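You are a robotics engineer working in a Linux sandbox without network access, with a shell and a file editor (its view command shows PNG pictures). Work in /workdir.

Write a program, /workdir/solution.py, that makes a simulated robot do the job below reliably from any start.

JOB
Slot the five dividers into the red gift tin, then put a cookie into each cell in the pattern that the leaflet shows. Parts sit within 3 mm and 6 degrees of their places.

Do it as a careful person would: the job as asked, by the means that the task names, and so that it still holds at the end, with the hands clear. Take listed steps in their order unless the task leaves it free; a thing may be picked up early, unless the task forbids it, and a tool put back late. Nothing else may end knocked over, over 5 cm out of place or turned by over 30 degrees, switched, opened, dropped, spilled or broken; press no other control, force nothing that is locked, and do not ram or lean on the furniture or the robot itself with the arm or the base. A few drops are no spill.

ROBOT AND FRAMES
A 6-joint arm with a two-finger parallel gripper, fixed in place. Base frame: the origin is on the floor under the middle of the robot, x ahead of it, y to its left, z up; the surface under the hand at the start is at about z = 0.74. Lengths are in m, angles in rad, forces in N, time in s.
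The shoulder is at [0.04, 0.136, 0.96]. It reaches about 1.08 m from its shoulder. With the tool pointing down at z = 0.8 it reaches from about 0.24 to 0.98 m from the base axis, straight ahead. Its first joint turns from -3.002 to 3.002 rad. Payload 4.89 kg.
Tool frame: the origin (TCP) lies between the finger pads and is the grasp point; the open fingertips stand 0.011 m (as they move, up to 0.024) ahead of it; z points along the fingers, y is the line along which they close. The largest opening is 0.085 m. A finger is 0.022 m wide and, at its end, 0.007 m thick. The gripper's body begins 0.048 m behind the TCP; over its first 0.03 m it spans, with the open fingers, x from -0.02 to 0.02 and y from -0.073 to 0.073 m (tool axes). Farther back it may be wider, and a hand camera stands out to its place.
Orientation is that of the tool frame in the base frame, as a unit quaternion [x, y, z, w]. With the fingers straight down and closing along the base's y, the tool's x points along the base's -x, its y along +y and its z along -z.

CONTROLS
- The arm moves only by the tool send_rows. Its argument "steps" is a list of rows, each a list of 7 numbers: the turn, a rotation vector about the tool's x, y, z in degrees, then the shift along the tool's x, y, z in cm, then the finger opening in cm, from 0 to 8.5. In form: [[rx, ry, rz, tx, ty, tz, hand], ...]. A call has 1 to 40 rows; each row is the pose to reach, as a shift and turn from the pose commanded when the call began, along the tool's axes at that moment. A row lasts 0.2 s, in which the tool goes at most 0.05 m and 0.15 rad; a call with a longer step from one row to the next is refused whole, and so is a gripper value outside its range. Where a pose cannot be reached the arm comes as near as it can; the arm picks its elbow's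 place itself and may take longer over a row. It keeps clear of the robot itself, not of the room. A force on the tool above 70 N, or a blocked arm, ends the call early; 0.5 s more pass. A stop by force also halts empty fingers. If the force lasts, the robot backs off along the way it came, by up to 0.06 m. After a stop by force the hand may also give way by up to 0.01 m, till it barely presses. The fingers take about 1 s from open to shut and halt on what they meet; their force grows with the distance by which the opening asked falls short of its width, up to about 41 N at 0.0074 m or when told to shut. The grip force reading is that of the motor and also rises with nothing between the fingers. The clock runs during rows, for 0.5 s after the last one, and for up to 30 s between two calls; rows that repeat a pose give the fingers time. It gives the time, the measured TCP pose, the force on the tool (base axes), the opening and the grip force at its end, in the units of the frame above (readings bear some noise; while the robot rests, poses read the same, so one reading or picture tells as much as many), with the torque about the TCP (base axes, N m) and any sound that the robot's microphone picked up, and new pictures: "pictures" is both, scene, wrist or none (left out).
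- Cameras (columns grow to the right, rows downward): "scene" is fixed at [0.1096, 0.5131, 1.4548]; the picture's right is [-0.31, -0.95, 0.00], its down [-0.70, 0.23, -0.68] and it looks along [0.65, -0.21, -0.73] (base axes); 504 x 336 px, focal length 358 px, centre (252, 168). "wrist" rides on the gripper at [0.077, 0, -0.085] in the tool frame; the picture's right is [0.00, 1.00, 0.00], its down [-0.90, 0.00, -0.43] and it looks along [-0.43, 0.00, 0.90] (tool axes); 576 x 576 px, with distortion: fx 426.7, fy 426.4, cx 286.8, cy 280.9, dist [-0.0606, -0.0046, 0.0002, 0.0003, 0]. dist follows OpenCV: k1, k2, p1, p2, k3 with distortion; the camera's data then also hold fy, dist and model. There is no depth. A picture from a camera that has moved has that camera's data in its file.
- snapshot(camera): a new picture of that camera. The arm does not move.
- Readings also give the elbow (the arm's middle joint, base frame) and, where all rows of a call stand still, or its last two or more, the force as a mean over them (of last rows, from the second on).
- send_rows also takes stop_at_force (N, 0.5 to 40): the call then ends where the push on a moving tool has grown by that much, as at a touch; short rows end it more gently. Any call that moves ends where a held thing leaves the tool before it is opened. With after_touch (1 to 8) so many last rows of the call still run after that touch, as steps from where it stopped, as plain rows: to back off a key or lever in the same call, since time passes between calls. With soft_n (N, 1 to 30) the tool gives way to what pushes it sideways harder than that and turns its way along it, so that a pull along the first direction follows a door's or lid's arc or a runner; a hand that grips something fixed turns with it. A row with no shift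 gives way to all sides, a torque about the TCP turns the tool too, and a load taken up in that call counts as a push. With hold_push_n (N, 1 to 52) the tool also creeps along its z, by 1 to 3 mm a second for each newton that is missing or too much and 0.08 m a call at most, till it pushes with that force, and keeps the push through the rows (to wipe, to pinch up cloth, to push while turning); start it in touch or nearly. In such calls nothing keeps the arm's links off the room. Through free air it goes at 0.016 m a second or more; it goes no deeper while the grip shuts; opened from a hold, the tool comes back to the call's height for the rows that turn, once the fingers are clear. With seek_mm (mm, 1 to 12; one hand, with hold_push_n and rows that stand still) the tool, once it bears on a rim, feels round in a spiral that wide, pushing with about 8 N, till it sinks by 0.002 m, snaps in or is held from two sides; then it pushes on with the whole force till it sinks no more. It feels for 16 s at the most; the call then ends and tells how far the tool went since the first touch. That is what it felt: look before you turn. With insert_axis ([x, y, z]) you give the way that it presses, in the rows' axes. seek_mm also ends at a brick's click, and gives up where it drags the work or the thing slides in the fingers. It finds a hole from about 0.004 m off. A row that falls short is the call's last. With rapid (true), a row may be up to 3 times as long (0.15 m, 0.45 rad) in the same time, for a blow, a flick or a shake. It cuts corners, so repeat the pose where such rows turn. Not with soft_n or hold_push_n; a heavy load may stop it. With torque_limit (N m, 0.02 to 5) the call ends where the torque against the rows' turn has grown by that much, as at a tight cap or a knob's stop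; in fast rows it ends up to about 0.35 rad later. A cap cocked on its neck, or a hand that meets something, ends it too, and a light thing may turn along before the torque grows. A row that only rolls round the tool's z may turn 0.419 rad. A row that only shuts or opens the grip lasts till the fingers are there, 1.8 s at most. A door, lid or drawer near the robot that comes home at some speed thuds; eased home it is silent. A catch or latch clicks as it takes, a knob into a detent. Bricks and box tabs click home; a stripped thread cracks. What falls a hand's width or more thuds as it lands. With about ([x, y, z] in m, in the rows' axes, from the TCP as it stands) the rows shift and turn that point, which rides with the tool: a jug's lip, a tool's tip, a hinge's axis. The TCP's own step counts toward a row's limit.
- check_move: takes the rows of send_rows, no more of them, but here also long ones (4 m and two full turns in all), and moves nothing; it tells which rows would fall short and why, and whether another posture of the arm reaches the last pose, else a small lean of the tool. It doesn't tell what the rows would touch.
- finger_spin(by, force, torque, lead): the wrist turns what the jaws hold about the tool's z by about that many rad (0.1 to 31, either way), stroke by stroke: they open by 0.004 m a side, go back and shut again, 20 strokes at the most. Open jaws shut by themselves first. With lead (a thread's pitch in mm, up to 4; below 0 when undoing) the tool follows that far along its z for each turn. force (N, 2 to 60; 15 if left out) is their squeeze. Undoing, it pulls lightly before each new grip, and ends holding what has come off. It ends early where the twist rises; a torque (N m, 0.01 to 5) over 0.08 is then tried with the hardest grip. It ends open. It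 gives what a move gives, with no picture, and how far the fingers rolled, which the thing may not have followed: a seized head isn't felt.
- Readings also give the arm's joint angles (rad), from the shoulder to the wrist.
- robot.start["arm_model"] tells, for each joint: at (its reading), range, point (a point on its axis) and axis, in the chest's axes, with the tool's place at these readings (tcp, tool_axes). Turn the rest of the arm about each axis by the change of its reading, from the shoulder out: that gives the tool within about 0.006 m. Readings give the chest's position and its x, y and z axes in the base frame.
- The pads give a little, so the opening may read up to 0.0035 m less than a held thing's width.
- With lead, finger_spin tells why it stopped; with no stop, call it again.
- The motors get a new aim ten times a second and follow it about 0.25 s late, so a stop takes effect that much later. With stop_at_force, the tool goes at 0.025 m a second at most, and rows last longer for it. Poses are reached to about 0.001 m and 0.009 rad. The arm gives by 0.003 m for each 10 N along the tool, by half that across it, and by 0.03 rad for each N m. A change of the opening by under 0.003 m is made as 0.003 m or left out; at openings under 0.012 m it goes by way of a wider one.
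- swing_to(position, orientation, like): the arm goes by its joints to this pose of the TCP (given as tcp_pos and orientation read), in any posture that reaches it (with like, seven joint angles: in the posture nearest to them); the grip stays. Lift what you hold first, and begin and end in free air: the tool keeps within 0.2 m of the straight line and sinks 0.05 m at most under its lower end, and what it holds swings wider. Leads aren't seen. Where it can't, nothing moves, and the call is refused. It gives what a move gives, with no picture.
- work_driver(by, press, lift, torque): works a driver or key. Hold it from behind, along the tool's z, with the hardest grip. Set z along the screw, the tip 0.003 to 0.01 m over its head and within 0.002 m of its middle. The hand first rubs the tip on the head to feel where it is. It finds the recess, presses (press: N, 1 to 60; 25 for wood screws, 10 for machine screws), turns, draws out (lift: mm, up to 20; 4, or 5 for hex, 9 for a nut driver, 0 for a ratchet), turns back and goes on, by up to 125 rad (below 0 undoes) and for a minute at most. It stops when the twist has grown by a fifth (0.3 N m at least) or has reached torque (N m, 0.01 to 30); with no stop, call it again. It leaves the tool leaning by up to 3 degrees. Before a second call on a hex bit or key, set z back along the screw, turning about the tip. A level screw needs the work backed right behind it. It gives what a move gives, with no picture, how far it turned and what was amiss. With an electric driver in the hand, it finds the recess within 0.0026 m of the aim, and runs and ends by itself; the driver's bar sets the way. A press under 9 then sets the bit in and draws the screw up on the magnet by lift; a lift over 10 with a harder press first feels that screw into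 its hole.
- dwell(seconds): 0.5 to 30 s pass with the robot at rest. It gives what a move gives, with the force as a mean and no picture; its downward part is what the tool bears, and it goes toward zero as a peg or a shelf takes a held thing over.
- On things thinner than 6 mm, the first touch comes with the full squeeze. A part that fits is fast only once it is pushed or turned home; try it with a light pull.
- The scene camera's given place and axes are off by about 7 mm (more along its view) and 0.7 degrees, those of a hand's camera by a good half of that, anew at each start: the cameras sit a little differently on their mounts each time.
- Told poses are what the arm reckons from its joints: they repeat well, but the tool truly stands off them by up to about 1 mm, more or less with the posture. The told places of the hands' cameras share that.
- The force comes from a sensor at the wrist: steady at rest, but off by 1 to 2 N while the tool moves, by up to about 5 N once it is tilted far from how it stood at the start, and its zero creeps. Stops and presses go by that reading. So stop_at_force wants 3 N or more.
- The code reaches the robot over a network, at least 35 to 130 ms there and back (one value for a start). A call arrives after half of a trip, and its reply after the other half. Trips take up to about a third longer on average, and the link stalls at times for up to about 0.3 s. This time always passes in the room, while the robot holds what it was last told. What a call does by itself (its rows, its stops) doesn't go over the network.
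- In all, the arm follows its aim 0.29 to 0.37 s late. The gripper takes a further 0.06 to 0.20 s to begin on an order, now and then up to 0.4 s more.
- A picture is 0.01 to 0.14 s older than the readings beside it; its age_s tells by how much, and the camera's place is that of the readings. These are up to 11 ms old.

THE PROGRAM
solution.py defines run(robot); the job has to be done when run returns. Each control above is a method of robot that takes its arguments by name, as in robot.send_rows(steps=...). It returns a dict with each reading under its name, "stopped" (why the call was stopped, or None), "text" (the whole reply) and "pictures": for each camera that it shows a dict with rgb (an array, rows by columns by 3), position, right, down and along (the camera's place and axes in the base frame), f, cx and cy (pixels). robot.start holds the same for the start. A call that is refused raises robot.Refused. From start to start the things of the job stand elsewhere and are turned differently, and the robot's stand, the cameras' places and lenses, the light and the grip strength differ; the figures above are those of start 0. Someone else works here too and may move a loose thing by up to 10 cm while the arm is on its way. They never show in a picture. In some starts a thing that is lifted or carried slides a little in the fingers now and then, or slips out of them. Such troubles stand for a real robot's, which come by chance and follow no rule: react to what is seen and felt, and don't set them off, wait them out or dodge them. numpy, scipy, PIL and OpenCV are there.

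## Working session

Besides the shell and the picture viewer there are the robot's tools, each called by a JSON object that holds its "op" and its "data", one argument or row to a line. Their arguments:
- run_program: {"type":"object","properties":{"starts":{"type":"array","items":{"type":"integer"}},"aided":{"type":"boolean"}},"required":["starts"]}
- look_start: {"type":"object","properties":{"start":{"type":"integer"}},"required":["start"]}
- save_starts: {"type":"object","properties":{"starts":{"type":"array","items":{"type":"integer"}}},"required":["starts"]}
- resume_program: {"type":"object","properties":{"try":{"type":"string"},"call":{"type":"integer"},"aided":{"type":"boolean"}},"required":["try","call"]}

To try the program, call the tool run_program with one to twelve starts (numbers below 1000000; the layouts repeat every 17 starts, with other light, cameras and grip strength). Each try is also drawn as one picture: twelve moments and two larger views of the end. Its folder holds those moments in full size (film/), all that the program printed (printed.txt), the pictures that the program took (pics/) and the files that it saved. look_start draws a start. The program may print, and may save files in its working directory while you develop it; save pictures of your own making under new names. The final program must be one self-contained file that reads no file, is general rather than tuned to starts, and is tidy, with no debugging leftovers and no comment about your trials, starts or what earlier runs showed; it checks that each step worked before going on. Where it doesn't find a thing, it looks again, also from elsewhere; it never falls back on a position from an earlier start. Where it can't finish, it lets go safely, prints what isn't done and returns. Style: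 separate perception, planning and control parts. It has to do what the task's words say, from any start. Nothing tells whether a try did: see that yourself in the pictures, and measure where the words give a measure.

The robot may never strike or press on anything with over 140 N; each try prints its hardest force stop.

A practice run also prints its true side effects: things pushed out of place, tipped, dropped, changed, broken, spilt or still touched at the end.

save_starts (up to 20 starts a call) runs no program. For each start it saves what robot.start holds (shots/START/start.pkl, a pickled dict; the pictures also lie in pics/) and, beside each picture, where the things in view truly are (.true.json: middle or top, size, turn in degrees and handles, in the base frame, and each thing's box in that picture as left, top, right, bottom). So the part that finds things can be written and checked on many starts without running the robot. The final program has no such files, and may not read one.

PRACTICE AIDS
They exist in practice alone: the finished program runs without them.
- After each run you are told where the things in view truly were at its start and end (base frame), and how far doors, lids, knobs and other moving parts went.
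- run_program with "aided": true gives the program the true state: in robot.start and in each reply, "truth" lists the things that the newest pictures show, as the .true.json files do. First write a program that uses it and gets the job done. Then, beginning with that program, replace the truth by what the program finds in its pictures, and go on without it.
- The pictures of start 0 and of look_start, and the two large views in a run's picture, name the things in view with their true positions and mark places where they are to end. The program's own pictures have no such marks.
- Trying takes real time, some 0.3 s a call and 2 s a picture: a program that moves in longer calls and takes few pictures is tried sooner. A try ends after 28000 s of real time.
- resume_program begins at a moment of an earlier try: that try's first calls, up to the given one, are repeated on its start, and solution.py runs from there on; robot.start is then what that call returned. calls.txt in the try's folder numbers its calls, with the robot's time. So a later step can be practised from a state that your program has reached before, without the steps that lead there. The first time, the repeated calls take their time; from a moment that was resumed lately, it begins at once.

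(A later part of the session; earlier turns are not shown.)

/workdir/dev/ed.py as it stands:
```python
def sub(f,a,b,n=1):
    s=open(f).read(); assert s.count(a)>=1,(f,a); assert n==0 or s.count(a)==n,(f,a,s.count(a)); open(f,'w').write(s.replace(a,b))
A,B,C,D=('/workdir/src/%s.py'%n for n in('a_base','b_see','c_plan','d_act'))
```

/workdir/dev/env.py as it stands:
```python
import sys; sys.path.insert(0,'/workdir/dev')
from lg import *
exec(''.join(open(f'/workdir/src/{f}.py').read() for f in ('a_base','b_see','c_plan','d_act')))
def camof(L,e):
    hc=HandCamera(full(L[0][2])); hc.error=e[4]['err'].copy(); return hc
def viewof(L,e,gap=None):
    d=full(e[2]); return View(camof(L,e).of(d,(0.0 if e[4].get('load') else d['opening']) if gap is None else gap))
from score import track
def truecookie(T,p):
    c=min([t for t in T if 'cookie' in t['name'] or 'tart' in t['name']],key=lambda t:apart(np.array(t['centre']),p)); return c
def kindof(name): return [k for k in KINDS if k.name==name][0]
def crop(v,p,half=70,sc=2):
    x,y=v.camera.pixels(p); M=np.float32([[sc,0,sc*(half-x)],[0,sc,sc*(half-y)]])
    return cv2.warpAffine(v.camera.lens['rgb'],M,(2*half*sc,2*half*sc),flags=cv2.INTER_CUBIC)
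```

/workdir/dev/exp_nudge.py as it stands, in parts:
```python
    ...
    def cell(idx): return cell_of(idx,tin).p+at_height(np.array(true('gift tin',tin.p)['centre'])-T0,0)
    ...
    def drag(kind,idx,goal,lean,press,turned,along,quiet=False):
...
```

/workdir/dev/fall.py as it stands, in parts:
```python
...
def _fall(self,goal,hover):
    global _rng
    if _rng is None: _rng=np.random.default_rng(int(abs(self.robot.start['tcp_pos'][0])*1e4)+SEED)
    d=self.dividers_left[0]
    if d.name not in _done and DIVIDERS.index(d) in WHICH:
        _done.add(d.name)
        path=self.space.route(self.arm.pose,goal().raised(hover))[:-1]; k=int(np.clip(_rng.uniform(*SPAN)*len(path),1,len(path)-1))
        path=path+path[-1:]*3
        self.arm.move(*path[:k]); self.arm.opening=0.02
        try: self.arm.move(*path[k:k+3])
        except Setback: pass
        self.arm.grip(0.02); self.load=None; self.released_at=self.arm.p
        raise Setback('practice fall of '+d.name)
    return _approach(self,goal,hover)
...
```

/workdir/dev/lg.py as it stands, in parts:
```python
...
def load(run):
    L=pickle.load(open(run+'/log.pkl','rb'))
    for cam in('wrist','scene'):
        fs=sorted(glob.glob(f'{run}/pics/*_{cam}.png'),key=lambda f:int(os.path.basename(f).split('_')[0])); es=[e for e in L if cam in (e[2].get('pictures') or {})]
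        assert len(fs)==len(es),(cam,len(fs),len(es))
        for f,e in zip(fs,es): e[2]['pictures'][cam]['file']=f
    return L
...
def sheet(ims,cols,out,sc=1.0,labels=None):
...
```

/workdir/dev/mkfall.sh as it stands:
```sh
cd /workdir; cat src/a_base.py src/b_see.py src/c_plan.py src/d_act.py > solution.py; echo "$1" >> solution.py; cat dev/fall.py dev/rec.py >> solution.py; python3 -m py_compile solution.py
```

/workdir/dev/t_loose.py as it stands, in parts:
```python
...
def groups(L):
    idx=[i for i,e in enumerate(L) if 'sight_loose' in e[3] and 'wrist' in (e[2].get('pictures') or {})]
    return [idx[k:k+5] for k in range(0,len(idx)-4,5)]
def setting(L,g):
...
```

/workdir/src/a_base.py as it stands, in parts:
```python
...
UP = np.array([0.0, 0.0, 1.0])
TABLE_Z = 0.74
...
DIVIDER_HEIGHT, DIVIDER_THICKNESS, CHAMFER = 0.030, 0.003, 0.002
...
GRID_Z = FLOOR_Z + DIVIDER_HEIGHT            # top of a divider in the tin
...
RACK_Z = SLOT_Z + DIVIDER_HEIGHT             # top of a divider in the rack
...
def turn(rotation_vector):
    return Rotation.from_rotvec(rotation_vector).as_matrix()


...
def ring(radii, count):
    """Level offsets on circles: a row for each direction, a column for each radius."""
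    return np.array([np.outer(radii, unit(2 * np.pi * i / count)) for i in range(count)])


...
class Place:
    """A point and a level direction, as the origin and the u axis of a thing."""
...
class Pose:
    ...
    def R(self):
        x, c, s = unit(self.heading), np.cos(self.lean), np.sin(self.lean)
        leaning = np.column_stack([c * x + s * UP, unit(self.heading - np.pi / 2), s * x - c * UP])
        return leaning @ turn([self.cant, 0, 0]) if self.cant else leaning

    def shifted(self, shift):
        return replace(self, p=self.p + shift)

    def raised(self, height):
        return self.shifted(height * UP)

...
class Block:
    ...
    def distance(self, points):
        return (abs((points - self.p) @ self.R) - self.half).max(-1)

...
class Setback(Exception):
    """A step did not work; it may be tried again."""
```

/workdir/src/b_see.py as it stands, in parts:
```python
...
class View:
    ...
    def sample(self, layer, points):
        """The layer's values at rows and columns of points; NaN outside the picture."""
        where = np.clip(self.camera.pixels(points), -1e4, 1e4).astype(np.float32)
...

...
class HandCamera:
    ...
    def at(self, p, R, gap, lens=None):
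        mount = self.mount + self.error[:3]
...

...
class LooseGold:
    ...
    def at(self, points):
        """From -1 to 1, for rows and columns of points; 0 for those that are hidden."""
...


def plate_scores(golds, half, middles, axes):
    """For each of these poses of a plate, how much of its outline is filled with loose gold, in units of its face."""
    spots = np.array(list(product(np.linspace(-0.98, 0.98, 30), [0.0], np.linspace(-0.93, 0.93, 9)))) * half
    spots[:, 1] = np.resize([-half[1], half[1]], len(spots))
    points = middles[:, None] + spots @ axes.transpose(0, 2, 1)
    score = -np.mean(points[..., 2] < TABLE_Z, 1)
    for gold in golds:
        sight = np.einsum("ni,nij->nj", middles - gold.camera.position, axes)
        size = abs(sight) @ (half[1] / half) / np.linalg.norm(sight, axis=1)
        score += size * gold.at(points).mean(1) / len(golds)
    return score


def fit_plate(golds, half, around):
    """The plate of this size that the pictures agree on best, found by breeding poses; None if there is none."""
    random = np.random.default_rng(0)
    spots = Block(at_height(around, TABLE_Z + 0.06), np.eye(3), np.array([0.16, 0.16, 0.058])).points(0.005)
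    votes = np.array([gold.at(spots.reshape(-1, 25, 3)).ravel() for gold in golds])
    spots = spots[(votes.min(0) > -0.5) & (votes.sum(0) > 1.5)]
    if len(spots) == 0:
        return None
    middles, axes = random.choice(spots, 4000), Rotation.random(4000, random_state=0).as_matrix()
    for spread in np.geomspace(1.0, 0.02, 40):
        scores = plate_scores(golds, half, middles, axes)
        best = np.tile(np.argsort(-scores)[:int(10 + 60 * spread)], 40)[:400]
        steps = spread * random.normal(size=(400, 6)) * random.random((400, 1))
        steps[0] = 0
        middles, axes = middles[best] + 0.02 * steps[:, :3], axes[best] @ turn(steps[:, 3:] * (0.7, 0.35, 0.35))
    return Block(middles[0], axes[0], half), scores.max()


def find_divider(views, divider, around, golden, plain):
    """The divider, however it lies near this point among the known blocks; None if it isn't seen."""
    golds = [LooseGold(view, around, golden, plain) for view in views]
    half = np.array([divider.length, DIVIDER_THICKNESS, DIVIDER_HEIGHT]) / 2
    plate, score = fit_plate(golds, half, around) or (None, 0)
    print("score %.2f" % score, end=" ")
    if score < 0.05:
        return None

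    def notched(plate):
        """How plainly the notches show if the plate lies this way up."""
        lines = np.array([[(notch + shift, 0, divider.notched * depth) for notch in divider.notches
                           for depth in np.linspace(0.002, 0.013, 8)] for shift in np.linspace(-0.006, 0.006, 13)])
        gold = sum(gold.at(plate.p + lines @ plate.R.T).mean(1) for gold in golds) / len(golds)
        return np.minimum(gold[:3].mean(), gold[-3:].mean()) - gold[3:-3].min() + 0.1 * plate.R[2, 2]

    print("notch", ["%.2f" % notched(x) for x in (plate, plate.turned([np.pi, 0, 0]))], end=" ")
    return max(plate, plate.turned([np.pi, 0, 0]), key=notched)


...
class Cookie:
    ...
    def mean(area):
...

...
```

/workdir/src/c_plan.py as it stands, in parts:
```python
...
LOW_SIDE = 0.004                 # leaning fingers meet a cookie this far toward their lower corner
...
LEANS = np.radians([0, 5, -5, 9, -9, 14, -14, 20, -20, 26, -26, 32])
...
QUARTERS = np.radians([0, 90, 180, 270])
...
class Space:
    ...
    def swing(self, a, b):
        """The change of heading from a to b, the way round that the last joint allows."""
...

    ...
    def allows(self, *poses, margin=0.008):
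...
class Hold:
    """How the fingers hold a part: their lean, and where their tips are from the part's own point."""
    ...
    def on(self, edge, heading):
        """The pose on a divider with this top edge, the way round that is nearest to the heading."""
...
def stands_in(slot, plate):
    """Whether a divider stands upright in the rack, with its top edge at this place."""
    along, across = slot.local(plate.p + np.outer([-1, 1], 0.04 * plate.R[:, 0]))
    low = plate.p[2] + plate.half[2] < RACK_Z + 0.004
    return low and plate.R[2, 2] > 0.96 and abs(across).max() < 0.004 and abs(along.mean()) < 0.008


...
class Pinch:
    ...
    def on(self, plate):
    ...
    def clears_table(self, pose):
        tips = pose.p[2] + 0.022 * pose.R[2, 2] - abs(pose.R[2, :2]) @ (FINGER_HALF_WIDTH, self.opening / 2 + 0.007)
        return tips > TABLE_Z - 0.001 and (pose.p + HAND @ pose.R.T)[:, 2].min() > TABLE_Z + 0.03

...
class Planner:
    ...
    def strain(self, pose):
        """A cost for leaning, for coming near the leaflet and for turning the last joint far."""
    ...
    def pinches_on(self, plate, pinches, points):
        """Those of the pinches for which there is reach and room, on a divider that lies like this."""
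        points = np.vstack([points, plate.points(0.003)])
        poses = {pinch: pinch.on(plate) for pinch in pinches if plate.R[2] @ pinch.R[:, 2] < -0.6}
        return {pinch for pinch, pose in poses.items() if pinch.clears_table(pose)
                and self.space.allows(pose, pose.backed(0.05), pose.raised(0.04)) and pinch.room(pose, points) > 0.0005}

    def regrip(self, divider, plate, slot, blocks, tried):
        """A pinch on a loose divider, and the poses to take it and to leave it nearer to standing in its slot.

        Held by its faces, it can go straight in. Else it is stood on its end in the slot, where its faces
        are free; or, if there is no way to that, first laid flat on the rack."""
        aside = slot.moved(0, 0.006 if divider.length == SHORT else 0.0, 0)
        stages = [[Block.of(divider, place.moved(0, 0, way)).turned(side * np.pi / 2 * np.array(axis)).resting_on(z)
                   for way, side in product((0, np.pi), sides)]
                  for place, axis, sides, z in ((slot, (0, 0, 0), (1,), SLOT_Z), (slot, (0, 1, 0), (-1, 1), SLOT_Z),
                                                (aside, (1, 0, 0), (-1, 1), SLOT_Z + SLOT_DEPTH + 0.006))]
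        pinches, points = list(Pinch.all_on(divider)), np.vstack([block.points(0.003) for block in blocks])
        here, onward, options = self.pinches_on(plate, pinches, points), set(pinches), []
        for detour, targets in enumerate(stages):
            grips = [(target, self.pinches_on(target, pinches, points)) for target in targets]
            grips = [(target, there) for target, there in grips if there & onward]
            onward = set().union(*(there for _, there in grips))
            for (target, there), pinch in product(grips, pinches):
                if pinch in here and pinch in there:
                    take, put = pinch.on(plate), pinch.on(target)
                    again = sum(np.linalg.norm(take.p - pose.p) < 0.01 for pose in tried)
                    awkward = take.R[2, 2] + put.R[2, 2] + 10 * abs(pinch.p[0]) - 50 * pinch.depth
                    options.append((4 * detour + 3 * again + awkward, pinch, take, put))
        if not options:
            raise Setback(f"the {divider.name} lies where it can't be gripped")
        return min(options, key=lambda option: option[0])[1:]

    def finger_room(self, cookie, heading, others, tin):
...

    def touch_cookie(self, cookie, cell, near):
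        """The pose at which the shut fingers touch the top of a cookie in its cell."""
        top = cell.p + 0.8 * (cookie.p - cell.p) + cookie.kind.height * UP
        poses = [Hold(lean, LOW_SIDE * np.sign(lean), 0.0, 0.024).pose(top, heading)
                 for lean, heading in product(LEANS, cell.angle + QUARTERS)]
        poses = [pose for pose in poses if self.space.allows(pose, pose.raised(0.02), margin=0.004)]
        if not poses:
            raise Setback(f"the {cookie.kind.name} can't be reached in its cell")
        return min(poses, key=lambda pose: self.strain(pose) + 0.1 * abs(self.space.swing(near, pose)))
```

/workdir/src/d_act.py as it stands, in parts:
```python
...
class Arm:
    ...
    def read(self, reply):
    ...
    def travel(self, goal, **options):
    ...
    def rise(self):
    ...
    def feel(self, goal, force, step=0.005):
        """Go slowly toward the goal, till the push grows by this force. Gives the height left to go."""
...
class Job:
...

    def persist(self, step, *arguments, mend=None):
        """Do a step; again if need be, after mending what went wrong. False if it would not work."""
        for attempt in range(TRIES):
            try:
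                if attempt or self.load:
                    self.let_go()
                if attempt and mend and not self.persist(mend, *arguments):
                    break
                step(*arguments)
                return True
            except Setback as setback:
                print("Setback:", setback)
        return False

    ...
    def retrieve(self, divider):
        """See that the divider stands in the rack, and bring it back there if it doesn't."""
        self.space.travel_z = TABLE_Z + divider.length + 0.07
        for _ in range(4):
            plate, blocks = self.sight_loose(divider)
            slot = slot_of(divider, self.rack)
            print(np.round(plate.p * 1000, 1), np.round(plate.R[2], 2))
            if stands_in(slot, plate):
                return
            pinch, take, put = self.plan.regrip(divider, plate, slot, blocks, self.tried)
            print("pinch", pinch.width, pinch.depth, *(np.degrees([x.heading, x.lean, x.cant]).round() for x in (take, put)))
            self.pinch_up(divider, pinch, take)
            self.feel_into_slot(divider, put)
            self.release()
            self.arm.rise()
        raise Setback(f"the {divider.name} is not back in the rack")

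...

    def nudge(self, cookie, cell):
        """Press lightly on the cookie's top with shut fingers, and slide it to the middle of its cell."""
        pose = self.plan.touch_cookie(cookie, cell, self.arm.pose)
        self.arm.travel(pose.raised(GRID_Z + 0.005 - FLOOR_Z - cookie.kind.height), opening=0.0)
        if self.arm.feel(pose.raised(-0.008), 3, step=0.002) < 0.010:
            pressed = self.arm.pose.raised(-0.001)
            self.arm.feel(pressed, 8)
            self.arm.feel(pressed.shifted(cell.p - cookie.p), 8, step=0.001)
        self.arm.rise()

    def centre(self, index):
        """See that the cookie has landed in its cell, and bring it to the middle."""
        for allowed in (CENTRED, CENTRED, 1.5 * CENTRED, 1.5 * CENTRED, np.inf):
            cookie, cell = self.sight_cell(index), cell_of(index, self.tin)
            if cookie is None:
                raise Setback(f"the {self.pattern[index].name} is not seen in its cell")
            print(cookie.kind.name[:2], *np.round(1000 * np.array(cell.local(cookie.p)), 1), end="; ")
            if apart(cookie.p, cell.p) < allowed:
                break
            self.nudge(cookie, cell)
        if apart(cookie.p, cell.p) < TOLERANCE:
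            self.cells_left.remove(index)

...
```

{"op": "run_program", "data": {
  "starts": [2,4],
  "aided": true
}}

```text
start 2: the program ran to its end; ended at 357 s after 128 calls; force stops 0; side effects: none; picture: runs/031_start2/film.png
truly, at the start (base frame, m): gift tin middle [0.734, 0.407, 0.752], turned -130.0 degrees; long divider middle [1.005, 0.181, 0.761], turned 45.0 degrees; short divider middle [0.909, 0.277, 0.761], turned 45.0 degrees; short divider middle [0.933, 0.253, 0.761], turned 45.0 degrees; short divider middle [0.957, 0.229, 0.761], turned 45.0 degrees; short divider middle [0.981, 0.205, 0.761], turned 45.0 degrees; pineapple tart middle [0.587, 0.576, 0.755], turned -115.0 degrees; pineapple tart middle [0.627, 0.532, 0.755], turned -146.0 degrees; pandan cookie middle [0.667, 0.647, 0.752], turned 51.0 degrees; pandan cookie middle [0.709, 0.602, 0.752], turned 6.0 degrees; chocolate cashew cookie middle [0.508, 0.504, 0.754], turned 104.0 degrees; chocolate cashew cookie middle [0.549, 0.46, 0.754], turned -162.0 degrees; strawberry cookie middle [0.627, 0.611, 0.752], turned 76.0 degrees; strawberry cookie middle [0.669, 0.567, 0.752], turned -129.0 degrees; snow cookie middle [0.548, 0.541, 0.754], turned 121.0 degrees; snow cookie middle [0.587, 0.493, 0.754], turned -11.0 degrees
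truly, at the end (base frame, m): gift tin middle [0.733, 0.407, 0.752], turned -130.0 degrees; long divider middle [0.733, 0.407, 0.759], turned 50.0 degrees; short divider middle [0.88, 0.303, 0.741], turned 46.0 degrees; short divider middle [0.933, 0.253, 0.761], turned 45.0 degrees; short divider middle [0.957, 0.229, 0.761], turned 45.0 degrees; short divider middle [0.981, 0.205, 0.761], turned 45.0 degrees; pineapple tart middle [0.587, 0.576, 0.755], turned -115.0 degrees; pineapple tart middle [0.627, 0.532, 0.755], turned -146.0 degrees; pandan cookie middle [0.667, 0.647, 0.752], turned 51.0 degrees; pandan cookie middle [0.709, 0.602, 0.752], turned 6.0 degrees; chocolate cashew cookie middle [0.508, 0.504, 0.754], turned 104.0 degrees; chocolate cashew cookie middle [0.549, 0.46, 0.754], turned -162.0 degrees; strawberry cookie middle [0.627, 0.611, 0.752], turned 76.0 degrees; strawberry cookie middle [0.669, 0.567, 0.752], turned -129.0 degrees; snow cookie middle [0.548, 0.541, 0.754], turned 121.0 degrees; snow cookie middle [0.587, 0.493, 0.754], turned -11.0 degrees
Setback: practice fall of short divider 1
score 0.39 notch ['1.33', '-0.13'] err [-0. -0.  3.] z [0.74, 0.77] tilt 0 [808.  319.7 758.1] [0.   0.03 1.  ]
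pinch 0.003 0.014 [89.  0.  2.] [45.  0. -0.]
12.8 3.1 score 0.21 notch ['0.22', '-0.10'] err [-1.  0.  6.] z [0.746, 0.776] tilt 0 [908.1 277.5 767.5] [-0.01  0.03  1.  ]
pinch 0.003 0.014 [-135.   -1.    2.] [45.  0. -0.]
16.7 6.9 7.0 6.7 7.1 7.0 6.9 7.1 10.5 7.5 7.9 13.7 12.2 Setback: the short divider 1 would not go into the rack
score 0.79 notch ['1.28', '-0.00'] err [-0.  0.  1.] z [0.74, 0.742] tilt 90 [879.9 303.5 742. ] [-0.   -1.    0.03]
Setback: the short divider 1 lies where it can't be gripped
score 0.80 notch ['-0.00', '1.42'] err [0. 1. 1.] z [0.74, 0.742] tilt 90 [880.2 303.9 741.9] [0.01 1.   0.01]
Setback: the short divider 1 lies where it can't be gripped
score 0.80 notch ['-0.00', '1.42'] err [0. 1. 1.] z [0.74, 0.742] tilt 90 [880.2 303.9 741.9] [0.01 1.   0.01]
Setback: the short divider 1 lies where it can't be gripped
score 0.79 notch ['1.30', '0.00'] err [0. 1. 1.] z [0.74, 0.742] tilt 90 [880.  303.8 741.9] [-0.01 -1.   -0.  ]
Setback: the short divider 1 lies where it can't be gripped
Not done: short divider 1, short divider 2, short divider 3, short divider 4

start 4: the program ran to its end; ended at 446 s after 159 calls; force stops 0; side effects: none; picture: runs/031_start4/film.png
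truly, at the start (base frame, m): gift tin middle [0.625, 0.413, 0.752], turned 13.0 degrees; long divider middle [0.828, 0.216, 0.761], turned 45.0 degrees; short divider middle [0.732, 0.312, 0.761], turned 45.0 degrees; short divider middle [0.756, 0.288, 0.761], turned 45.0 degrees; short divider middle [0.78, 0.264, 0.761], turned 45.0 degrees; short divider middle [0.804, 0.24, 0.761], turned 45.0 degrees; pineapple tart middle [0.45, 0.622, 0.755], turned -112.0 degrees; pineapple tart middle [0.493, 0.581, 0.755], turned -143.0 degrees; pandan cookie middle [0.526, 0.698, 0.752], turned 54.0 degrees; pandan cookie middle [0.571, 0.655, 0.752], turned 9.0 degrees; chocolate cashew cookie middle [0.375, 0.547, 0.754], turned 107.0 degrees; chocolate cashew cookie middle [0.419, 0.504, 0.754], turned -159.0 degrees; strawberry cookie middle [0.489, 0.66, 0.752], turned 79.0 degrees; strawberry cookie middle [0.533, 0.619, 0.752], turned -126.0 degrees; snow cookie middle [0.414, 0.586, 0.754], turned 124.0 degrees; snow cookie middle [0.455, 0.54, 0.754], turned -8.0 degrees
truly, at the end (base frame, m): gift tin middle [0.625, 0.413, 0.752], turned 13.0 degrees; long divider middle [0.625, 0.413, 0.759], turned 13.0 degrees; short divider middle [0.706, 0.339, 0.741], turned -134.0 degrees; short divider middle [0.756, 0.288, 0.761], turned 45.0 degrees; short divider middle [0.78, 0.264, 0.761], turned 45.0 degrees; short divider middle [0.804, 0.24, 0.761], turned 45.0 degrees; pineapple tart middle [0.45, 0.622, 0.755], turned -112.0 degrees; pineapple tart middle [0.493, 0.581, 0.755], turned -143.0 degrees; pandan cookie middle [0.526, 0.698, 0.752], turned 54.0 degrees; pandan cookie middle [0.571, 0.655, 0.752], turned 9.0 degrees; chocolate cashew cookie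 middle [0.375, 0.547, 0.754], turned 107.0 degrees; chocolate cashew cookie middle [0.419, 0.504, 0.754], turned -159.0 degrees; strawberry cookie middle [0.489, 0.66, 0.752], turned 79.0 degrees; strawberry cookie middle [0.533, 0.619, 0.752], turned -126.0 degrees; snow cookie middle [0.414, 0.586, 0.754], turned 124.0 degrees; snow cookie middle [0.455, 0.54, 0.754], turned -8.0 degrees
Setback: practice fall of short divider 1
score 0.35 notch ['1.14', '-0.10'] err [ 0. -1.  2.] z [0.74, 0.77] tilt 0 [704.5 324.7 757.1] [-0.02  0.01  1.  ]
pinch 0.003 0.014 [-125.   -1.    1.] [45.  0. -0.]
2.5 score 0.26 notch ['-0.10', '0.29'] err [-1. -1.  5.] z [0.746, 0.776] tilt 0 [731.3 311.1 765.7] [-0.01 -0.01  1.  ]
pinch 0.003 0.014 [45. -0. -1.] [45.  0. -0.]
5.0 4.8 score 0.26 notch ['-0.10', '0.32'] err [-0. -1.  5.] z [0.746, 0.776] tilt 0 [731.5 311.8 765.7] [-0.01 -0.01  1.  ]
pinch 0.003 0.014 [45. -0. -1.] [45.  0. -0.]
4.5 score 0.26 notch ['0.34', '-0.10'] err [-1. -0.  5.] z [0.746, 0.776] tilt 0 [732.4 311.7 766.1] [-0.   -0.01  1.  ]
pinch 0.003 0.014 [45. -0. -1.] [45.  0. -0.]
5.2 5.0 5.3 15.3 15.3 15.3 7.9 15.3 12.5 15.2 11.4 15.3 9.2 Setback: the short divider 1 would not go into the rack
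score 0.83 notch ['-0.00', '1.64'] err [-0. -1.  1.] z [0.74, 0.742] tilt 90 [705.9 338.3 742. ] [ 0.   -1.    0.04]
Setback: the short divider 1 lies where it can't be gripped
score 0.82 notch ['-0.00', '1.50'] err [ 0. -1.  1.] z [0.74, 0.742] tilt 90 [706.1 338.5 742.1] [ 0.   -1.    0.04]
Setback: the short divider 1 lies where it can't be gripped
score 0.82 notch ['1.63', '-0.00'] err [-0. -1.  1.] z [0.74, 0.742] tilt 90 [705.9 338.4 741.9] [ 0.   -1.    0.02]
Setback: the short divider 1 lies where it can't be gripped
score 0.82 notch ['-0.00', '1.65'] err [-0. -1.  1.] z [0.74, 0.742] tilt 90 [705.9 338.3 742.2] [ 0.   -1.    0.04]
Setback: the short divider 1 lies where it can't be gripped
Not done: short divider 1, short divider 2, short divider 3, short divider 4
```

```bash
cd /workdir && python3 - <<'E'
exec(open('/workdir/dev/ed.py').read())
s=open(B).read(); a=s.index('def plate_scores('); b=s.index('def fit_plate(')
s=s[:a]+'''def plate_scores(golds, half, middles, axes):
    """For each of these poses of a plate, how much of its outline is filled with loose gold, in units of its face."""
    u, w = (np.linspace(1 / count - 1, 1 - 1 / count, count) for count in (26, 10))
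    sides = {1: np.array(list(product(u, [1], w))), 2: np.array(list(product(u, (-0.6, 0, 0.6), [1])))}
    score = -np.mean((middles[:, None] + sides[1] * half @ axes.transpose(0, 2, 1))[..., 2] < TABLE_Z - 0.001, 1)
    for gold, (axis, spots) in product(golds, sides.items()):
        sight = np.einsum("ni,nij->nj", gold.camera.position - middles, axes)
        points = middles[:, None] + (np.sign(sight)[:, None] * spots * half) @ axes.transpose(0, 2, 1)
        size = abs(sight[:, axis]) / np.linalg.norm(sight, axis=1) * half[1] / half[axis]
        score += size * gold.at(points).mean(1) / len(golds)
    return score


'''+s[b:]
open(B,'w').write(s)
E
cat > dev/t_all.py <<'E'
__name__='x'
exec(open('/workdir/dev/t_loose.py').read())
for p in sys.argv[1:]:
  for run in sorted(glob.glob(f'runs/{p}*')):
    L=load(run); last=None
    for k,g in enumerate(groups(L)):
        views,d,around,golden,plain,T=setting(L,g); key=str(T)
        if key==last: continue
        last=key; print(run[5:],k,end=' '); plate=find_divider(views,d,around,golden,plain)
        if plate is None: print('none'); continue
        t=min(T,key=lambda t:np.linalg.norm(np.array(t['centre'])-plate.p)); h=abs(plate.R[2])@plate.half
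        print('err',np.round(1000*(plate.p-t['centre']),1),'dz',np.round(1000*(plate.p[2]+np.array([-h,h])-t['foot_top_z']),1),'tilt',t['tilt'],'%.0f'%np.degrees(np.arccos(plate.R[2,2])),'yaw',t['yaw'],'%.0f'%np.degrees(np.arctan2(plate.R[1,0],plate.R[0,0])))
E
time python3 dev/t_all.py 030 031
```

```text
030_start2 0 score 0.23 notch ['1.06', '-0.10'] err [-0.1 -0.5  2.2] dz [1.8 2.6] tilt 0 2 yaw 75.0 -105
030_start2 1 score 0.17 notch ['0.14', '-0.10'] err [-0.8 -0.4  4.3] dz [2.7 5.9] tilt 0 2 yaw -135.0 45
030_start2 2 score 0.97 notch ['1.29', '-0.00'] err [-0.4  0.5  0.7] dz [-2.   3.5] tilt 90 89 yaw -135.0 -135
031_start2 0 score 0.37 notch ['-0.14', '1.52'] err [-0.2 -0.4  1.7] dz [1.7 1.7] tilt 0 1 yaw 89.0 -91
031_start2 1 score 0.21 notch ['-0.10', '0.20'] err [-0.9  0.2  3.5] dz [3.2 3.7] tilt 0 2 yaw 45.0 -135
031_start2 2 score 0.79 notch ['0.01', '1.39'] err [0.2 0.4 1.3] dz [-1.1  3.7] tilt 90 93 yaw 46.0 -133
031_start4 0 score 0.33 notch ['1.16', '-0.10'] err [ 0.4 -1.   2.2] dz [1.2 3.2] tilt 0 2 yaw 56.0 56
031_start4 1 score 0.25 notch ['0.29', '-0.10'] err [-1.  -1.   1.4] dz [1.2 1.5] tilt 0 0 yaw -135.0 45
031_start4 2 score 0.25 notch ['0.31', '-0.10'] err [-0.9 -2.   1.3] dz [1.  1.6] tilt 0 1 yaw -135.0 45
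031_start4 3 score 0.25 notch ['0.36', '-0.10'] err [-1.1 -0.4  1.5] dz [1.5 1.5] tilt 0 0 yaw -135.0 45
031_start4 4 score 0.82 notch ['1.56', '0.00'] err [ 0.1 -0.9  0.2] dz [-1.8  2.2] tilt 90 95 yaw -134.0 45
real	1m4.814s
user	1m2.552s
sys	0m3.439s
```

```bash
cd /workdir && python3 - <<'E'
exec(open('/workdir/dev/ed.py').read())
sub(B,'''    if score < 0.05:
        return None

''','''    if score < 0.05:
        return None
    along, through, up = plate.R.T
    if abs(along[2]) < 0.04 and abs(up[2]) < 0.15:
        plate = replace(plate, R=turn(np.cross(through, np.sign(through[2]) * UP)) @ plate.R)

''')
sub(C,"low = plate.p[2] + plate.half[2] < RACK_Z + 0.004","low = plate.p[2] + plate.half[2] < RACK_Z + 0.007")
sub(C,'''        poses = {pinch: pinch.on(plate) for pinch in pinches if plate.R[2] @ pinch.R[:, 2] < -0.6}
''','''        poses = {pinch: pinch.on(plate).raised(0.0015) for pinch in pinches if plate.R[2] @ pinch.R[:, 2] < -0.6}
''')
sub(C,"return tips > TABLE_Z - 0.001 and","return tips > TABLE_Z and")
sub(C,'''                    awkward = take.R[2, 2] + put.R[2, 2] + 10 * abs(pinch.p[0]) - 50 * pinch.depth
                    options.append((4 * detour + 3 * again + awkward, pinch, take, put))
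        if not options:
            raise Setback(f"the {divider.name} lies where it can't be gripped")
        return min(options, key=lambda option: option[0])[1:]
''','''                    unsure = detour == 1 and pinch.width > DIVIDER_THICKNESS and abs(plate.R[2, 1]) < 0.999
                    awkward = take.R[2, 2] + put.R[2, 2] + 10 * abs(pinch.p[0]) - 50 * pinch.depth
                    options.append((4 * detour + 6 * unsure + 3 * again + awkward, (pinch, take, put)))
        return min(options, key=lambda option: option[0], default=(0, None))[1]

    @staticmethod
    def way_out(plate, blocks):
        """The short shift that takes a divider farthest from what stands round it."""
        points, higher = plate.points(0.005), [block for block in blocks if block.p[2] + block.half[2] > plate.p[2]]
        return max(ring([0.02], 16)[:, 0], key=lambda shift: min(
            (block.distance(points + shift).min() for block in higher), default=0))
''')
sub(C,'''leave it nearer to standing in its slot.
''','''leave it nearer to its slot; or None.
''')
s=open(C).read(); a=s.index('    def touch_cookie(')
s=s[:a]+'''    def touch(self, top, near):
        """The pose at which the shut fingers touch a thing at this place, square to its direction."""
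        poses = [Hold(lean, LOW_SIDE * np.sign(lean), 0.0, 0.024).pose(top.p, heading)
                 for lean, heading in product(LEANS, top.angle + QUARTERS)]
        poses = [pose for pose in poses if self.space.allows(pose, pose.raised(0.02), margin=0.004)]
        if not poses:
            raise Setback("a part can't be reached where it lies")
        return min(poses, key=lambda pose: self.strain(pose) + 0.1 * abs(self.space.swing(near, pose)))

'''
open(C,'w').write(s)
s=open(D).read(); a=s.index('    def nudge('); b=s.index('    def centre(')
s=s[:a]+s[b:]; open(D,'w').write(s)
sub(D,'''            self.nudge(cookie, cell)
''','''            top = cell.p + 0.8 * (cookie.p - cell.p) + cookie.kind.height * UP
            self.drag(Place(top, cell.angle), cell.p - cookie.p)
''')
sub(D,'''    def persist(self''','''    def drag(self, top, shift):
        """Press lightly on a part's top with shut fingers, and slide it."""
        pose = self.plan.touch(top, self.arm.pose)
        self.arm.travel(pose.raised(max(0.013, GRID_Z + 0.005 - top.p[2])), opening=0.0)
        if self.arm.feel(pose.raised(-0.008), 3, step=0.002) < 0.010:
            pressed = self.arm.pose.raised(-0.001)
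            self.arm.feel(pressed, 8)
            self.arm.feel(pressed.shifted(shift), 8, step=0.001)
        self.arm.rise()

    def persist(self''')
sub(D,'''            pinch, take, put = self.plan.regrip(divider, plate, slot, blocks, self.tried)
''','''            regrip = self.plan.regrip(divider, plate, slot, blocks, self.tried)
            if regrip is None:
                top = Place(plate.p + 0.002 * UP, np.arctan2(plate.R[1, 0], plate.R[0, 0]))
                self.drag(top, self.plan.way_out(plate, blocks))
                self.released_at = plate.p
                continue
            pinch, take, put = regrip
''')
E
sed -i "s/        try: self.arm.move(\*path\[k:k+3\])/        c=_rng.choice(CANTS); self.arm.opening=0.0; c and self.arm.move(replace(self.arm.pose,cant=c)); self.arm.opening=0.02\n        try: self.arm.move(*[replace(p,cant=c) for p in path[k:k+3]])/; s/self.arm.move(\*path\[:k\]); self.arm.opening=0.02/self.arm.move(*path[:k])/" dev/fall.py
sh dev/mkfall.sh "SEED=2; WHICH=(1,2,3,4); SPAN=(0.25,0.6); CANTS=(0.4,-0.4)"
```

```text
(no output)
```

{"op": "run_program", "data": {
  "starts": [2,4],
  "aided": true
}}

```text
start 2: the program ran to its end; ended at 1543 s after 416 calls; force stops 0; side effects: none; picture: runs/032_start2/film.png
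truly, at the start (base frame, m): gift tin middle [0.734, 0.407, 0.752], turned -130.0 degrees; long divider middle [1.005, 0.181, 0.761], turned 45.0 degrees; short divider middle [0.909, 0.277, 0.761], turned 45.0 degrees; short divider middle [0.933, 0.253, 0.761], turned 45.0 degrees; short divider middle [0.957, 0.229, 0.761], turned 45.0 degrees; short divider middle [0.981, 0.205, 0.761], turned 45.0 degrees; pineapple tart middle [0.587, 0.576, 0.755], turned -115.0 degrees; pineapple tart middle [0.627, 0.532, 0.755], turned -146.0 degrees; pandan cookie middle [0.667, 0.647, 0.752], turned 51.0 degrees; pandan cookie middle [0.709, 0.602, 0.752], turned 6.0 degrees; chocolate cashew cookie middle [0.508, 0.504, 0.754], turned 104.0 degrees; chocolate cashew cookie middle [0.549, 0.46, 0.754], turned -162.0 degrees; strawberry cookie middle [0.627, 0.611, 0.752], turned 76.0 degrees; strawberry cookie middle [0.669, 0.567, 0.752], turned -129.0 degrees; snow cookie middle [0.548, 0.541, 0.754], turned 121.0 degrees; snow cookie middle [0.587, 0.493, 0.754], turned -11.0 degrees
truly, at the end (base frame, m): gift tin middle [0.734, 0.407, 0.752], turned -130.0 degrees; long divider middle [0.734, 0.406, 0.759], turned 50.0 degrees; short divider middle [0.691, 0.356, 0.759], turned -40.0 degrees; short divider middle [0.939, 0.252, 0.789], turned 135.0 degrees; short divider middle [0.957, 0.229, 0.761], turned 45.0 degrees; short divider middle [0.981, 0.205, 0.761], turned 45.0 degrees; pineapple tart middle [0.587, 0.576, 0.755], turned -115.0 degrees; pineapple tart middle [0.627, 0.532, 0.755], turned -146.0 degrees; pandan cookie middle [0.667, 0.647, 0.752], turned 51.0 degrees; pandan cookie middle [0.709, 0.602, 0.752], turned 6.0 degrees; chocolate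 cashew cookie middle [0.508, 0.504, 0.754], turned 104.0 degrees; chocolate cashew cookie middle [0.549, 0.46, 0.754], turned -162.0 degrees; strawberry cookie middle [0.627, 0.611, 0.752], turned 76.0 degrees; strawberry cookie middle [0.669, 0.567, 0.752], turned -129.0 degrees; snow cookie middle [0.548, 0.541, 0.754], turned 121.0 degrees; snow cookie middle [0.587, 0.493, 0.754], turned -11.0 degrees
.0025 [90. 45.  0.] [135. -45.   0.]
10.4 0.5 score 0.21 notch ['0.00', '-0.03'] err [ 0. -1.  3.] z [0.746, 0.832] tilt 90 [933.2 250.8 792.2] [-1.    0.06  0.02]
score 0.25 notch ['-0.03', '-0.01'] err [ 0. -1.  9.] z [0.746, 0.832] tilt 90 [936.1 248.9 797.9] [-0.99  0.12  0.01]
score 0.25 notch ['-0.05', '0.00'] err [ 0. -1.  6.] z [0.746, 0.832] tilt 90 [936.1 249.5 794.5] [-0.99  0.12  0.01]
Setback: the short divider 2 is not back in the rack
score 0.25 notch ['0.00', '-0.02'] err [ 1. -1.  9.] z [0.746, 0.832] tilt 90 [936.6 249.3 797.8] [ 0.99 -0.12  0.  ]
score 0.25 notch ['-0.00', '-0.03'] err [ 1. -1.  9.] z [0.746, 0.832] tilt 90 [936.6 249.2 797.7] [ 0.99 -0.12  0.01]
score 0.25 notch ['-0.00', '-0.01'] err [ 1. -1.  9.] z [0.746, 0.832] tilt 90 [936.5 249.3 797.9] [-0.99  0.12  0.01]
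score 0.25 notch ['0.00', '-0.04'] err [-0. -1.  9.] z [0.746, 0.832] tilt 90 [936.5 249.4 797.7] [-0.99  0.13  0.01]
Setback: the short divider 2 is not back in the rack
score 0.25 notch ['0.00', '-0.03'] err [ 0. -0.  8.] z [0.746, 0.832] tilt 90 [937.  249.7 797.4] [-0.99  0.12  0.  ]
score 0.23 notch ['-0.16', '-0.13'] err [-0. -0. 11.] z [0.746, 0.832] tilt 90 [932.5 253.9 799.8] [-1.   -0.01  0.02]
score 0.25 notch ['0.00', '-0.03'] err [ 0. -1.  5.] z [0.746, 0.832] tilt 90 [937.4 250.5 794.4] [ 0.99 -0.12  0.  ]
score 0.23 notch ['-0.14', '-0.10'] err [-1. -0. 11.] z [0.746, 0.832] tilt 90 [933.3 254.7 799.9] [-1.   -0.01  0.01]
Setback: the short divider 2 is not back in the rack
score 0.23 notch ['-0.00', '0.00'] err [-0.  0. 11.] z [0.746, 0.832] tilt 90 [933.7 255.2 800. ] [1.   0.01 0.01]
score 0.26 notch ['0.00', '-0.06'] err [ 0. -0.  3.] z [0.746, 0.832] tilt 90 [938.2 251.5 792.3] [ 0.99 -0.15  0.01]
score 0.28 notch ['0.09', '-0.12'] err [ 109. -149.  -11.] z [0.746, 0.776] tilt 0 [1090.4   56.4  750. ] [-0.01  0.52  0.85]
Setback: a part can't be reached where it lies
score 0.25 notch ['0.00', '-0.02'] err [ 0. -0.  5.] z [0.746, 0.832] tilt 90 [938.4 251.6 794.4] [ 0.99 -0.12  0.01]
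score 0.25 notch ['-0.00', '-0.02'] err [-0. -1.  9.] z [0.746, 0.832] tilt 90 [938.8 251.4 797.6] [ 0.99 -0.12  0.01]
score 0.25 notch ['0.00', '-0.02'] err [-0. -1.  9.] z [0.746, 0.832] tilt 90 [938.7 251.5 798. ] [ 0.99 -0.12  0.01]
score 0.25 notch ['0.00', '-0.02'] err [-0. -0.  9.] z [0.746, 0.832] tilt 90 [938.5 251.5 798. ] [-0.99  0.12  0.01]
Setback: the short divider 2 is not back in the rack
Not done: short divider 2, short divider 3, short divider 4

start 4: the program ran to its end; ended at 1814 s after 576 calls; force stops 0; side effects: none; picture: runs/032_start4/film.png
truly, at the start (base frame, m): gift tin middle [0.625, 0.413, 0.752], turned 13.0 degrees; long divider middle [0.828, 0.216, 0.761], turned 45.0 degrees; short divider middle [0.732, 0.312, 0.761], turned 45.0 degrees; short divider middle [0.756, 0.288, 0.761], turned 45.0 degrees; short divider middle [0.78, 0.264, 0.761], turned 45.0 degrees; short divider middle [0.804, 0.24, 0.761], turned 45.0 degrees; pineapple tart middle [0.45, 0.622, 0.755], turned -112.0 degrees; pineapple tart middle [0.493, 0.581, 0.755], turned -143.0 degrees; pandan cookie middle [0.526, 0.698, 0.752], turned 54.0 degrees; pandan cookie middle [0.571, 0.655, 0.752], turned 9.0 degrees; chocolate cashew cookie middle [0.375, 0.547, 0.754], turned 107.0 degrees; chocolate cashew cookie middle [0.419, 0.504, 0.754], turned -159.0 degrees; strawberry cookie middle [0.489, 0.66, 0.752], turned 79.0 degrees; strawberry cookie middle [0.533, 0.619, 0.752], turned -126.0 degrees; snow cookie middle [0.414, 0.586, 0.754], turned 124.0 degrees; snow cookie middle [0.455, 0.54, 0.754], turned -8.0 degrees
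truly, at the end (base frame, m): gift tin middle [0.626, 0.413, 0.752], turned 13.0 degrees; long divider middle [0.626, 0.413, 0.759], turned 13.0 degrees; short divider middle [0.562, 0.399, 0.759], turned -77.0 degrees; short divider middle [0.604, 0.409, 0.759], turned 103.0 degrees; short divider middle [0.647, 0.419, 0.759], turned 103.0 degrees; short divider middle [0.808, 0.243, 0.761], turned 45.0 degrees; pineapple tart middle [0.45, 0.622, 0.755], turned -112.0 degrees; pineapple tart middle [0.493, 0.581, 0.755], turned -143.0 degrees; pandan cookie middle [0.526, 0.698, 0.752], turned 54.0 degrees; pandan cookie middle [0.571, 0.655, 0.752], turned 9.0 degrees; chocolate cashew cookie middle [0.375, 0.547, 0.754], turned 107.0 degrees; chocolate cashew cookie middle [0.419, 0.504, 0.754], turned -159.0 degrees; strawberry cookie middle [0.489, 0.66, 0.752], turned 79.0 degrees; strawberry cookie middle [0.533, 0.619, 0.752], turned -126.0 degrees; snow cookie middle [0.414, 0.586, 0.754], turned 124.0 degrees; snow cookie middle [0.455, 0.54, 0.754], turned -8.0 degrees
.10', '0.34'] err [-1. -1.  4.] z [0.746, 0.776] tilt 0 [783.5 267.3 764.6] [-0.01 -0.02  1.  ]
Setback: practice fall of short divider 4
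score 0.82 notch ['1.01', '0.00'] err [-1. -1.  1.] z [0.756, 0.759] tilt 90 [754.1 335.  758.2] [ 0. -1. -0.]
pinch 0.03 0.0025 [37. 45. -0.] [135. -45.   0.]
0.8 score 0.35 notch ['-0.00', '0.25'] err [-0. -1.  4.] z [0.746, 0.832] tilt 90 [805.7 237.8 792.6] [1.   0.06 0.02]
pinch 0.003 0.014 [41. 44.  5.] [-135.  -45.   -0.]
2.6 score 0.35 notch ['0.07', '-0.06'] err [ 101. -151.   -9.] z [0.746, 0.776] tilt 0 [909.2  91.9 752.1] [-0.02  0.72  0.69]
score 0.93 notch ['-0.02', '0.02'] err [ 129. -219.  -12.] z [0.746, 0.776] tilt 0 [937.5  24.4 748.7] [ 0.19 -0.95  0.24]
pinch 0.03 0.008 [-99.  -4.  14.] [ 45. -15.   0.]
0.8 Setback: the short divider 4 is not back in the rack
score 0.32 notch ['0.04', '-0.08'] err [ 104. -150.   -8.] z [0.746, 0.776] tilt 0 [911.7  93.2 752.9] [ 0.01 -0.53  0.84]
pinch 0.003 0.014 [-146.  -12.  -33.] [ 45. -15.  -0.]
Setback: the fingers missed the short divider 4
score 0.93 notch ['-0.03', '0.03'] err [ 131. -250.  -12.] z [0.746, 0.776] tilt 0 [939.3  -6.5 748.7] [ 0.18 -0.95  0.26]
pinch 0.03 0.008 [-100.   -4.   15.] [ 45. -15.   0.]
0.8 score 0.28 notch ['-0.08', '0.05'] err [ 107. -153.   -9.] z [0.746, 0.776] tilt 0 [914.6  90.3 751.9] [-0.   -0.63  0.77]
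score 0.94 notch ['0.02', '-0.02'] err [ 130. -184.  -18.] z [0.746, 0.776] tilt 0 [938.2  58.5 743.3] [-0.07  0.98  0.2 ]
pinch 0.03 0.0025 [-94. -10.  12.] [ 45. -15.   0.]
Setback: the fingers met something at the short divider 4
score 0.94 notch ['-0.03', '0.03'] err [ 140. -224.  -13.] z [0.746, 0.776] tilt 0 [948.5  19.5 747.9] [ 0.16 -0.95  0.28]
pinch 0.03 0.0025 [-104.   -5.   16.] [ 45. -15.   0.]
-4.7 score 0.25 notch ['-0.08', '0.07'] err [ 107. -151.   -6.] z [0.746, 0.776] tilt 0 [914.8  91.6 755.1] [0.04 0.63 0.77]
score 0.94 notch ['-0.02', '0.02'] err [ 136. -219.  -12.] z [0.746, 0.776] tilt 0 [944.3  23.9 748.9] [ 0.2  -0.95  0.23]
pinch 0.03 0.008 [-99.  11.  14.] [45.  0.  0.]
0.7 score 0.26 notch ['-0.08', '0.06'] err [ 110. -151.   -8.] z [0.746, 0.776] tilt 0 [917.9  91.6 752.6] [-0.01 -0.56  0.83]
Setback: the short divider 4 is not back in the rack
score 0.94 notch ['0.02', '-0.02'] err [ 135. -205.  -14.] z [0.746, 0.776] tilt 0 [942.8  38.4 747.4] [-0.17  0.96  0.2 ]
pinch 0.03 0.0025 [-97.  25.  13.] [45. 15.  0.]
Setback: the fingers met something at the short divider 4
Not done: short divider 4
```

```bash
cd /workdir && head -14 runs/032_start2/printed.txt | cut -c1-150; echo; head -34 runs/032_start4/printed.txt | cut -c1-150; python3 - <<'E'
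__name__='x'
exec(open('/workdir/dev/t_loose.py').read())
L=load('runs/032_start4'); G=groups(L); g=G[-2]; views,d,around,golden,plain,T=setting(L,g)
L2=load('runs/032_start2'); G2=groups(L2); v2=setting(L2,G2[-1])[0]
sheet([v.camera.lens['rgb'] for v in views[1:4]+v2[1:4]],3,'v/a.png',0.6)
v=views[2]; P=np.array([[[0.94,0.02,0.745],[0.94,0.0,0.745],[0.96,0.02,0.745]]]); print(v.sample(v.gold,P),v.sample(v.gold_on_wood,P),v.sample(v.rgb,P))
E
```

```text
Setback: practice fall of short divider 1
score 0.83 notch ['1.70', '-0.00'] err [0. 0. 2.] z [0.74, 0.742] tilt 90 [784.1 318.1 743.1] [-0.  1.  0.]
pinch 0.03 0.0025 [84. 45.  0.] [135. -45.   0.]
10.5 10.5 10.5 0.5 score 0.22 notch ['-0.08', '-0.12'] err [-2.  0.  9.] z [0.746, 0.832] tilt 90 [902.8 280.  798.3] [-0.99 -0.14  0.02]
score 0.25 notch ['0.00', '-0.00'] err [-2.  0.  9.] z [0.746, 0.832] tilt 90 [903.3 280.1 798. ] [0.99 0.13 0.01]
score 0.25 notch ['0.00', '-0.00'] err [-2.  0.  9.] z [0.746, 0.832] tilt 90 [903.2 280.5 798.2] [-0.99 -0.13  0.02]
Setback: the short divider 1 is not back in the rack
score 0.25 notch ['-0.00', '0.00'] err [-2.  1.  9.] z [0.746, 0.832] tilt 90 [903.4 280.6 798.1] [-0.99 -0.13  0.02]
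score 0.25 notch ['-0.00', '0.00'] err [-1.  1.  9.] z [0.746, 0.832] tilt 90 [903.6 280.8 798.2] [0.99 0.13 0.02]
score 0.25 notch ['-0.00', '0.00'] err [-1.  1.  9.] z [0.746, 0.832] tilt 90 [903.9 280.9 798.4] [0.99 0.13 0.02]
score 0.25 notch ['-0.00', '0.00'] err [-2.  1. 10.] z [0.746, 0.832] tilt 90 [904.  281.1 798.5] [0.99 0.13 0.02]
Setback: the short divider 1 is not back in the rack
score 0.25 notch ['-0.00', '0.00'] err [-2.  0.  9.] z [0.746, 0.832] tilt 90 [904.  281.2 798.3] [-0.99 -0.13  0.02]
score 0.25 notch ['-0.00', '0.00'] err [-2.  0.  7.] z [0.746, 0.832] tilt 90 [904.4 281.1 796.1] [0.99 0.12 0.01]

Setback: practice fall of short divider 1
score 0.80 notch ['0.00', '1.53'] err [ 1. -1.  1.] z [0.74, 0.742] tilt 90 [702.6 329.  741.6] [-0. -1. -0.]
score 0.80 notch ['1.66', '-0.00'] err [-0. -1.  1.] z [0.74, 0.742] tilt 90 [689.6 324.1 742.5] [-0. -1.  0.]
pinch 0.03 0.0025 [-126.   -0.    0.] [45.  0.  0.]
-4.8 score 0.76 notch ['-0.10', '0.78'] err [-1. -0.  1.] z [0.756, 0.759] tilt 90 [727.2 315.7 758.4] [ 0. -1. -0.]
pinch 0.03 0.0025 [-135.  -45.    0.] [-45.  45.  -0.]
0.9 score 0.29 notch ['-0.14', '-0.07'] err [ 0. -0.  6.] z [0.746, 0.832] tilt 90 [729.3 315.6 795.4] [-0.99  0.11 -0.01]
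pinch 0.003 0.014 [-129.  -45.    9.] [45. 45. -0.]
0.2 Setback: the short divider 1 is not back in the rack
score 0.25 notch ['0.37', '-0.10'] err [-1. -1.  1.] z [0.746, 0.776] tilt 0 [736.1 316.3 762.5] [-0.    0.02  1.  ]
Setback: stopped in row 5: the held thing left the tool; the commanded pose is now the measured one
score 0.25 notch ['-0.10', '0.31'] err [-0. -1.  3.] z [0.746, 0.776] tilt 0 [756.7 288.4 764.1] [-0.   -0.02  1.  ]
Setback: practice fall of short divider 2
score 0.75 notch ['1.05', '-0.00'] err [ 0. -1.  1.] z [0.756, 0.758] tilt 90 [744.2 303.9 758.2] [ 0. -1.  0.]
pinch 0.03 0.0025 [-102.  -45.    0.] [135.  45.   0.]
10.8 10.9 10.4 10.9 10.7 10.7 10.4 10.5 10.4 10.2 10.5 10.2 10.5 Setback: the short divider 2 would not go into the rack
score 0.84 notch ['0.96', '-0.00'] err [ 0. -0.  2.] z [0.756, 0.758] tilt 90 [744.4 304.8 758.7] [ 0. -1.  0.]
pinch 0.03 0.0025 [-102.  -45.    0.] [135.  45.   0.]
0.2 score 0.29 notch ['0.00', '-0.00'] err [-0. -1.  6.] z [0.746, 0.832] tilt 90 [760.8 285.1 795.2] [-0.99 -0.13  0.  ]
pinch 0.003 0.014 [-142.  -44.  -10.] [45. 45. -0.]
12.1 12.1 12.0 12.1 11.9 12.0 11.8 11.5 11.4 11.7 11.5 11.5 11.2 Setback: the short divider 2 would not go into the rack
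score 0.54 notch ['-0.06', '-0.23'] err [-1. -1.  2.] z [0.776, 0.779] tilt 90 [779.2 256.4 778.6] [ 0.  1. -0.]
pinch 0.03 0.008 [-45. -45.   0.] [-45.  45.  -0.]
9.1 8.9 9.2 9.0 9.0 -0.7 score 0.30 notch ['0.07', '0.00'] err [-1. -1.  3.] z [0.746, 0.832] tilt 90 [759.1 283.9 791.7] [ 0.99  0.14 -0.01]
pinch 0.003 0.014 [38. 45. 11.] [-135.  -45.   -0.]
1.2 score 0.24 notch ['-0.10', '0.38'] err [-0. -1.  3.] z [0.746, 0.776] tilt 0 [758.9 290.3 764. ] [-0.01 -0.    1.  ]
Setback: practice fall of short divider 3
score 0.83 notch ['0.00', '1.19'] err [-1. -0.  2.] z [0.756, 0.758] tilt 90 [735.3 309.5 758.6] [ 0.  1. -0.]
pinch 0.03 0.0025 [70. 45. -0.] [135. -45.   0.]
0.5 score 0.30 notch ['-0.03', '0.00'] err [-1. -1.  6.] z [0.746, 0.832] tilt 90 [781.1 261.6 795.4] [ 1.   -0.04  0.02]
pinch 0.03 0.008 [-45.  43.   1.] [-135.  -45.    0.]
0.2 score 0.81 notch ['0.99', '-0.00'] err [-0. -0.  2.] z [0.756, 0.759] tilt 90 [781.6 274.9 758.6] [-0.  1.  0.]
pinch 0.03 0.0025 [-134.  -45.   -0.] [-45.  45.  -0.]
10.7 0.8 score 0.33 notch ['-0.05', '-0.07'] err [-1. -1.  5.] z [0.746, 0.832] tilt 90 [783.5 259.7 793.9] [ 0.99  0.12 -0.01]
[[0.6928    nan 0.691 ]] [[0.8631    nan 0.8708]] [[[198.5    158.6875  53.5   ]
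  [     nan      nan      nan]
  [199.8125 160.8125  54.8125]]]
```

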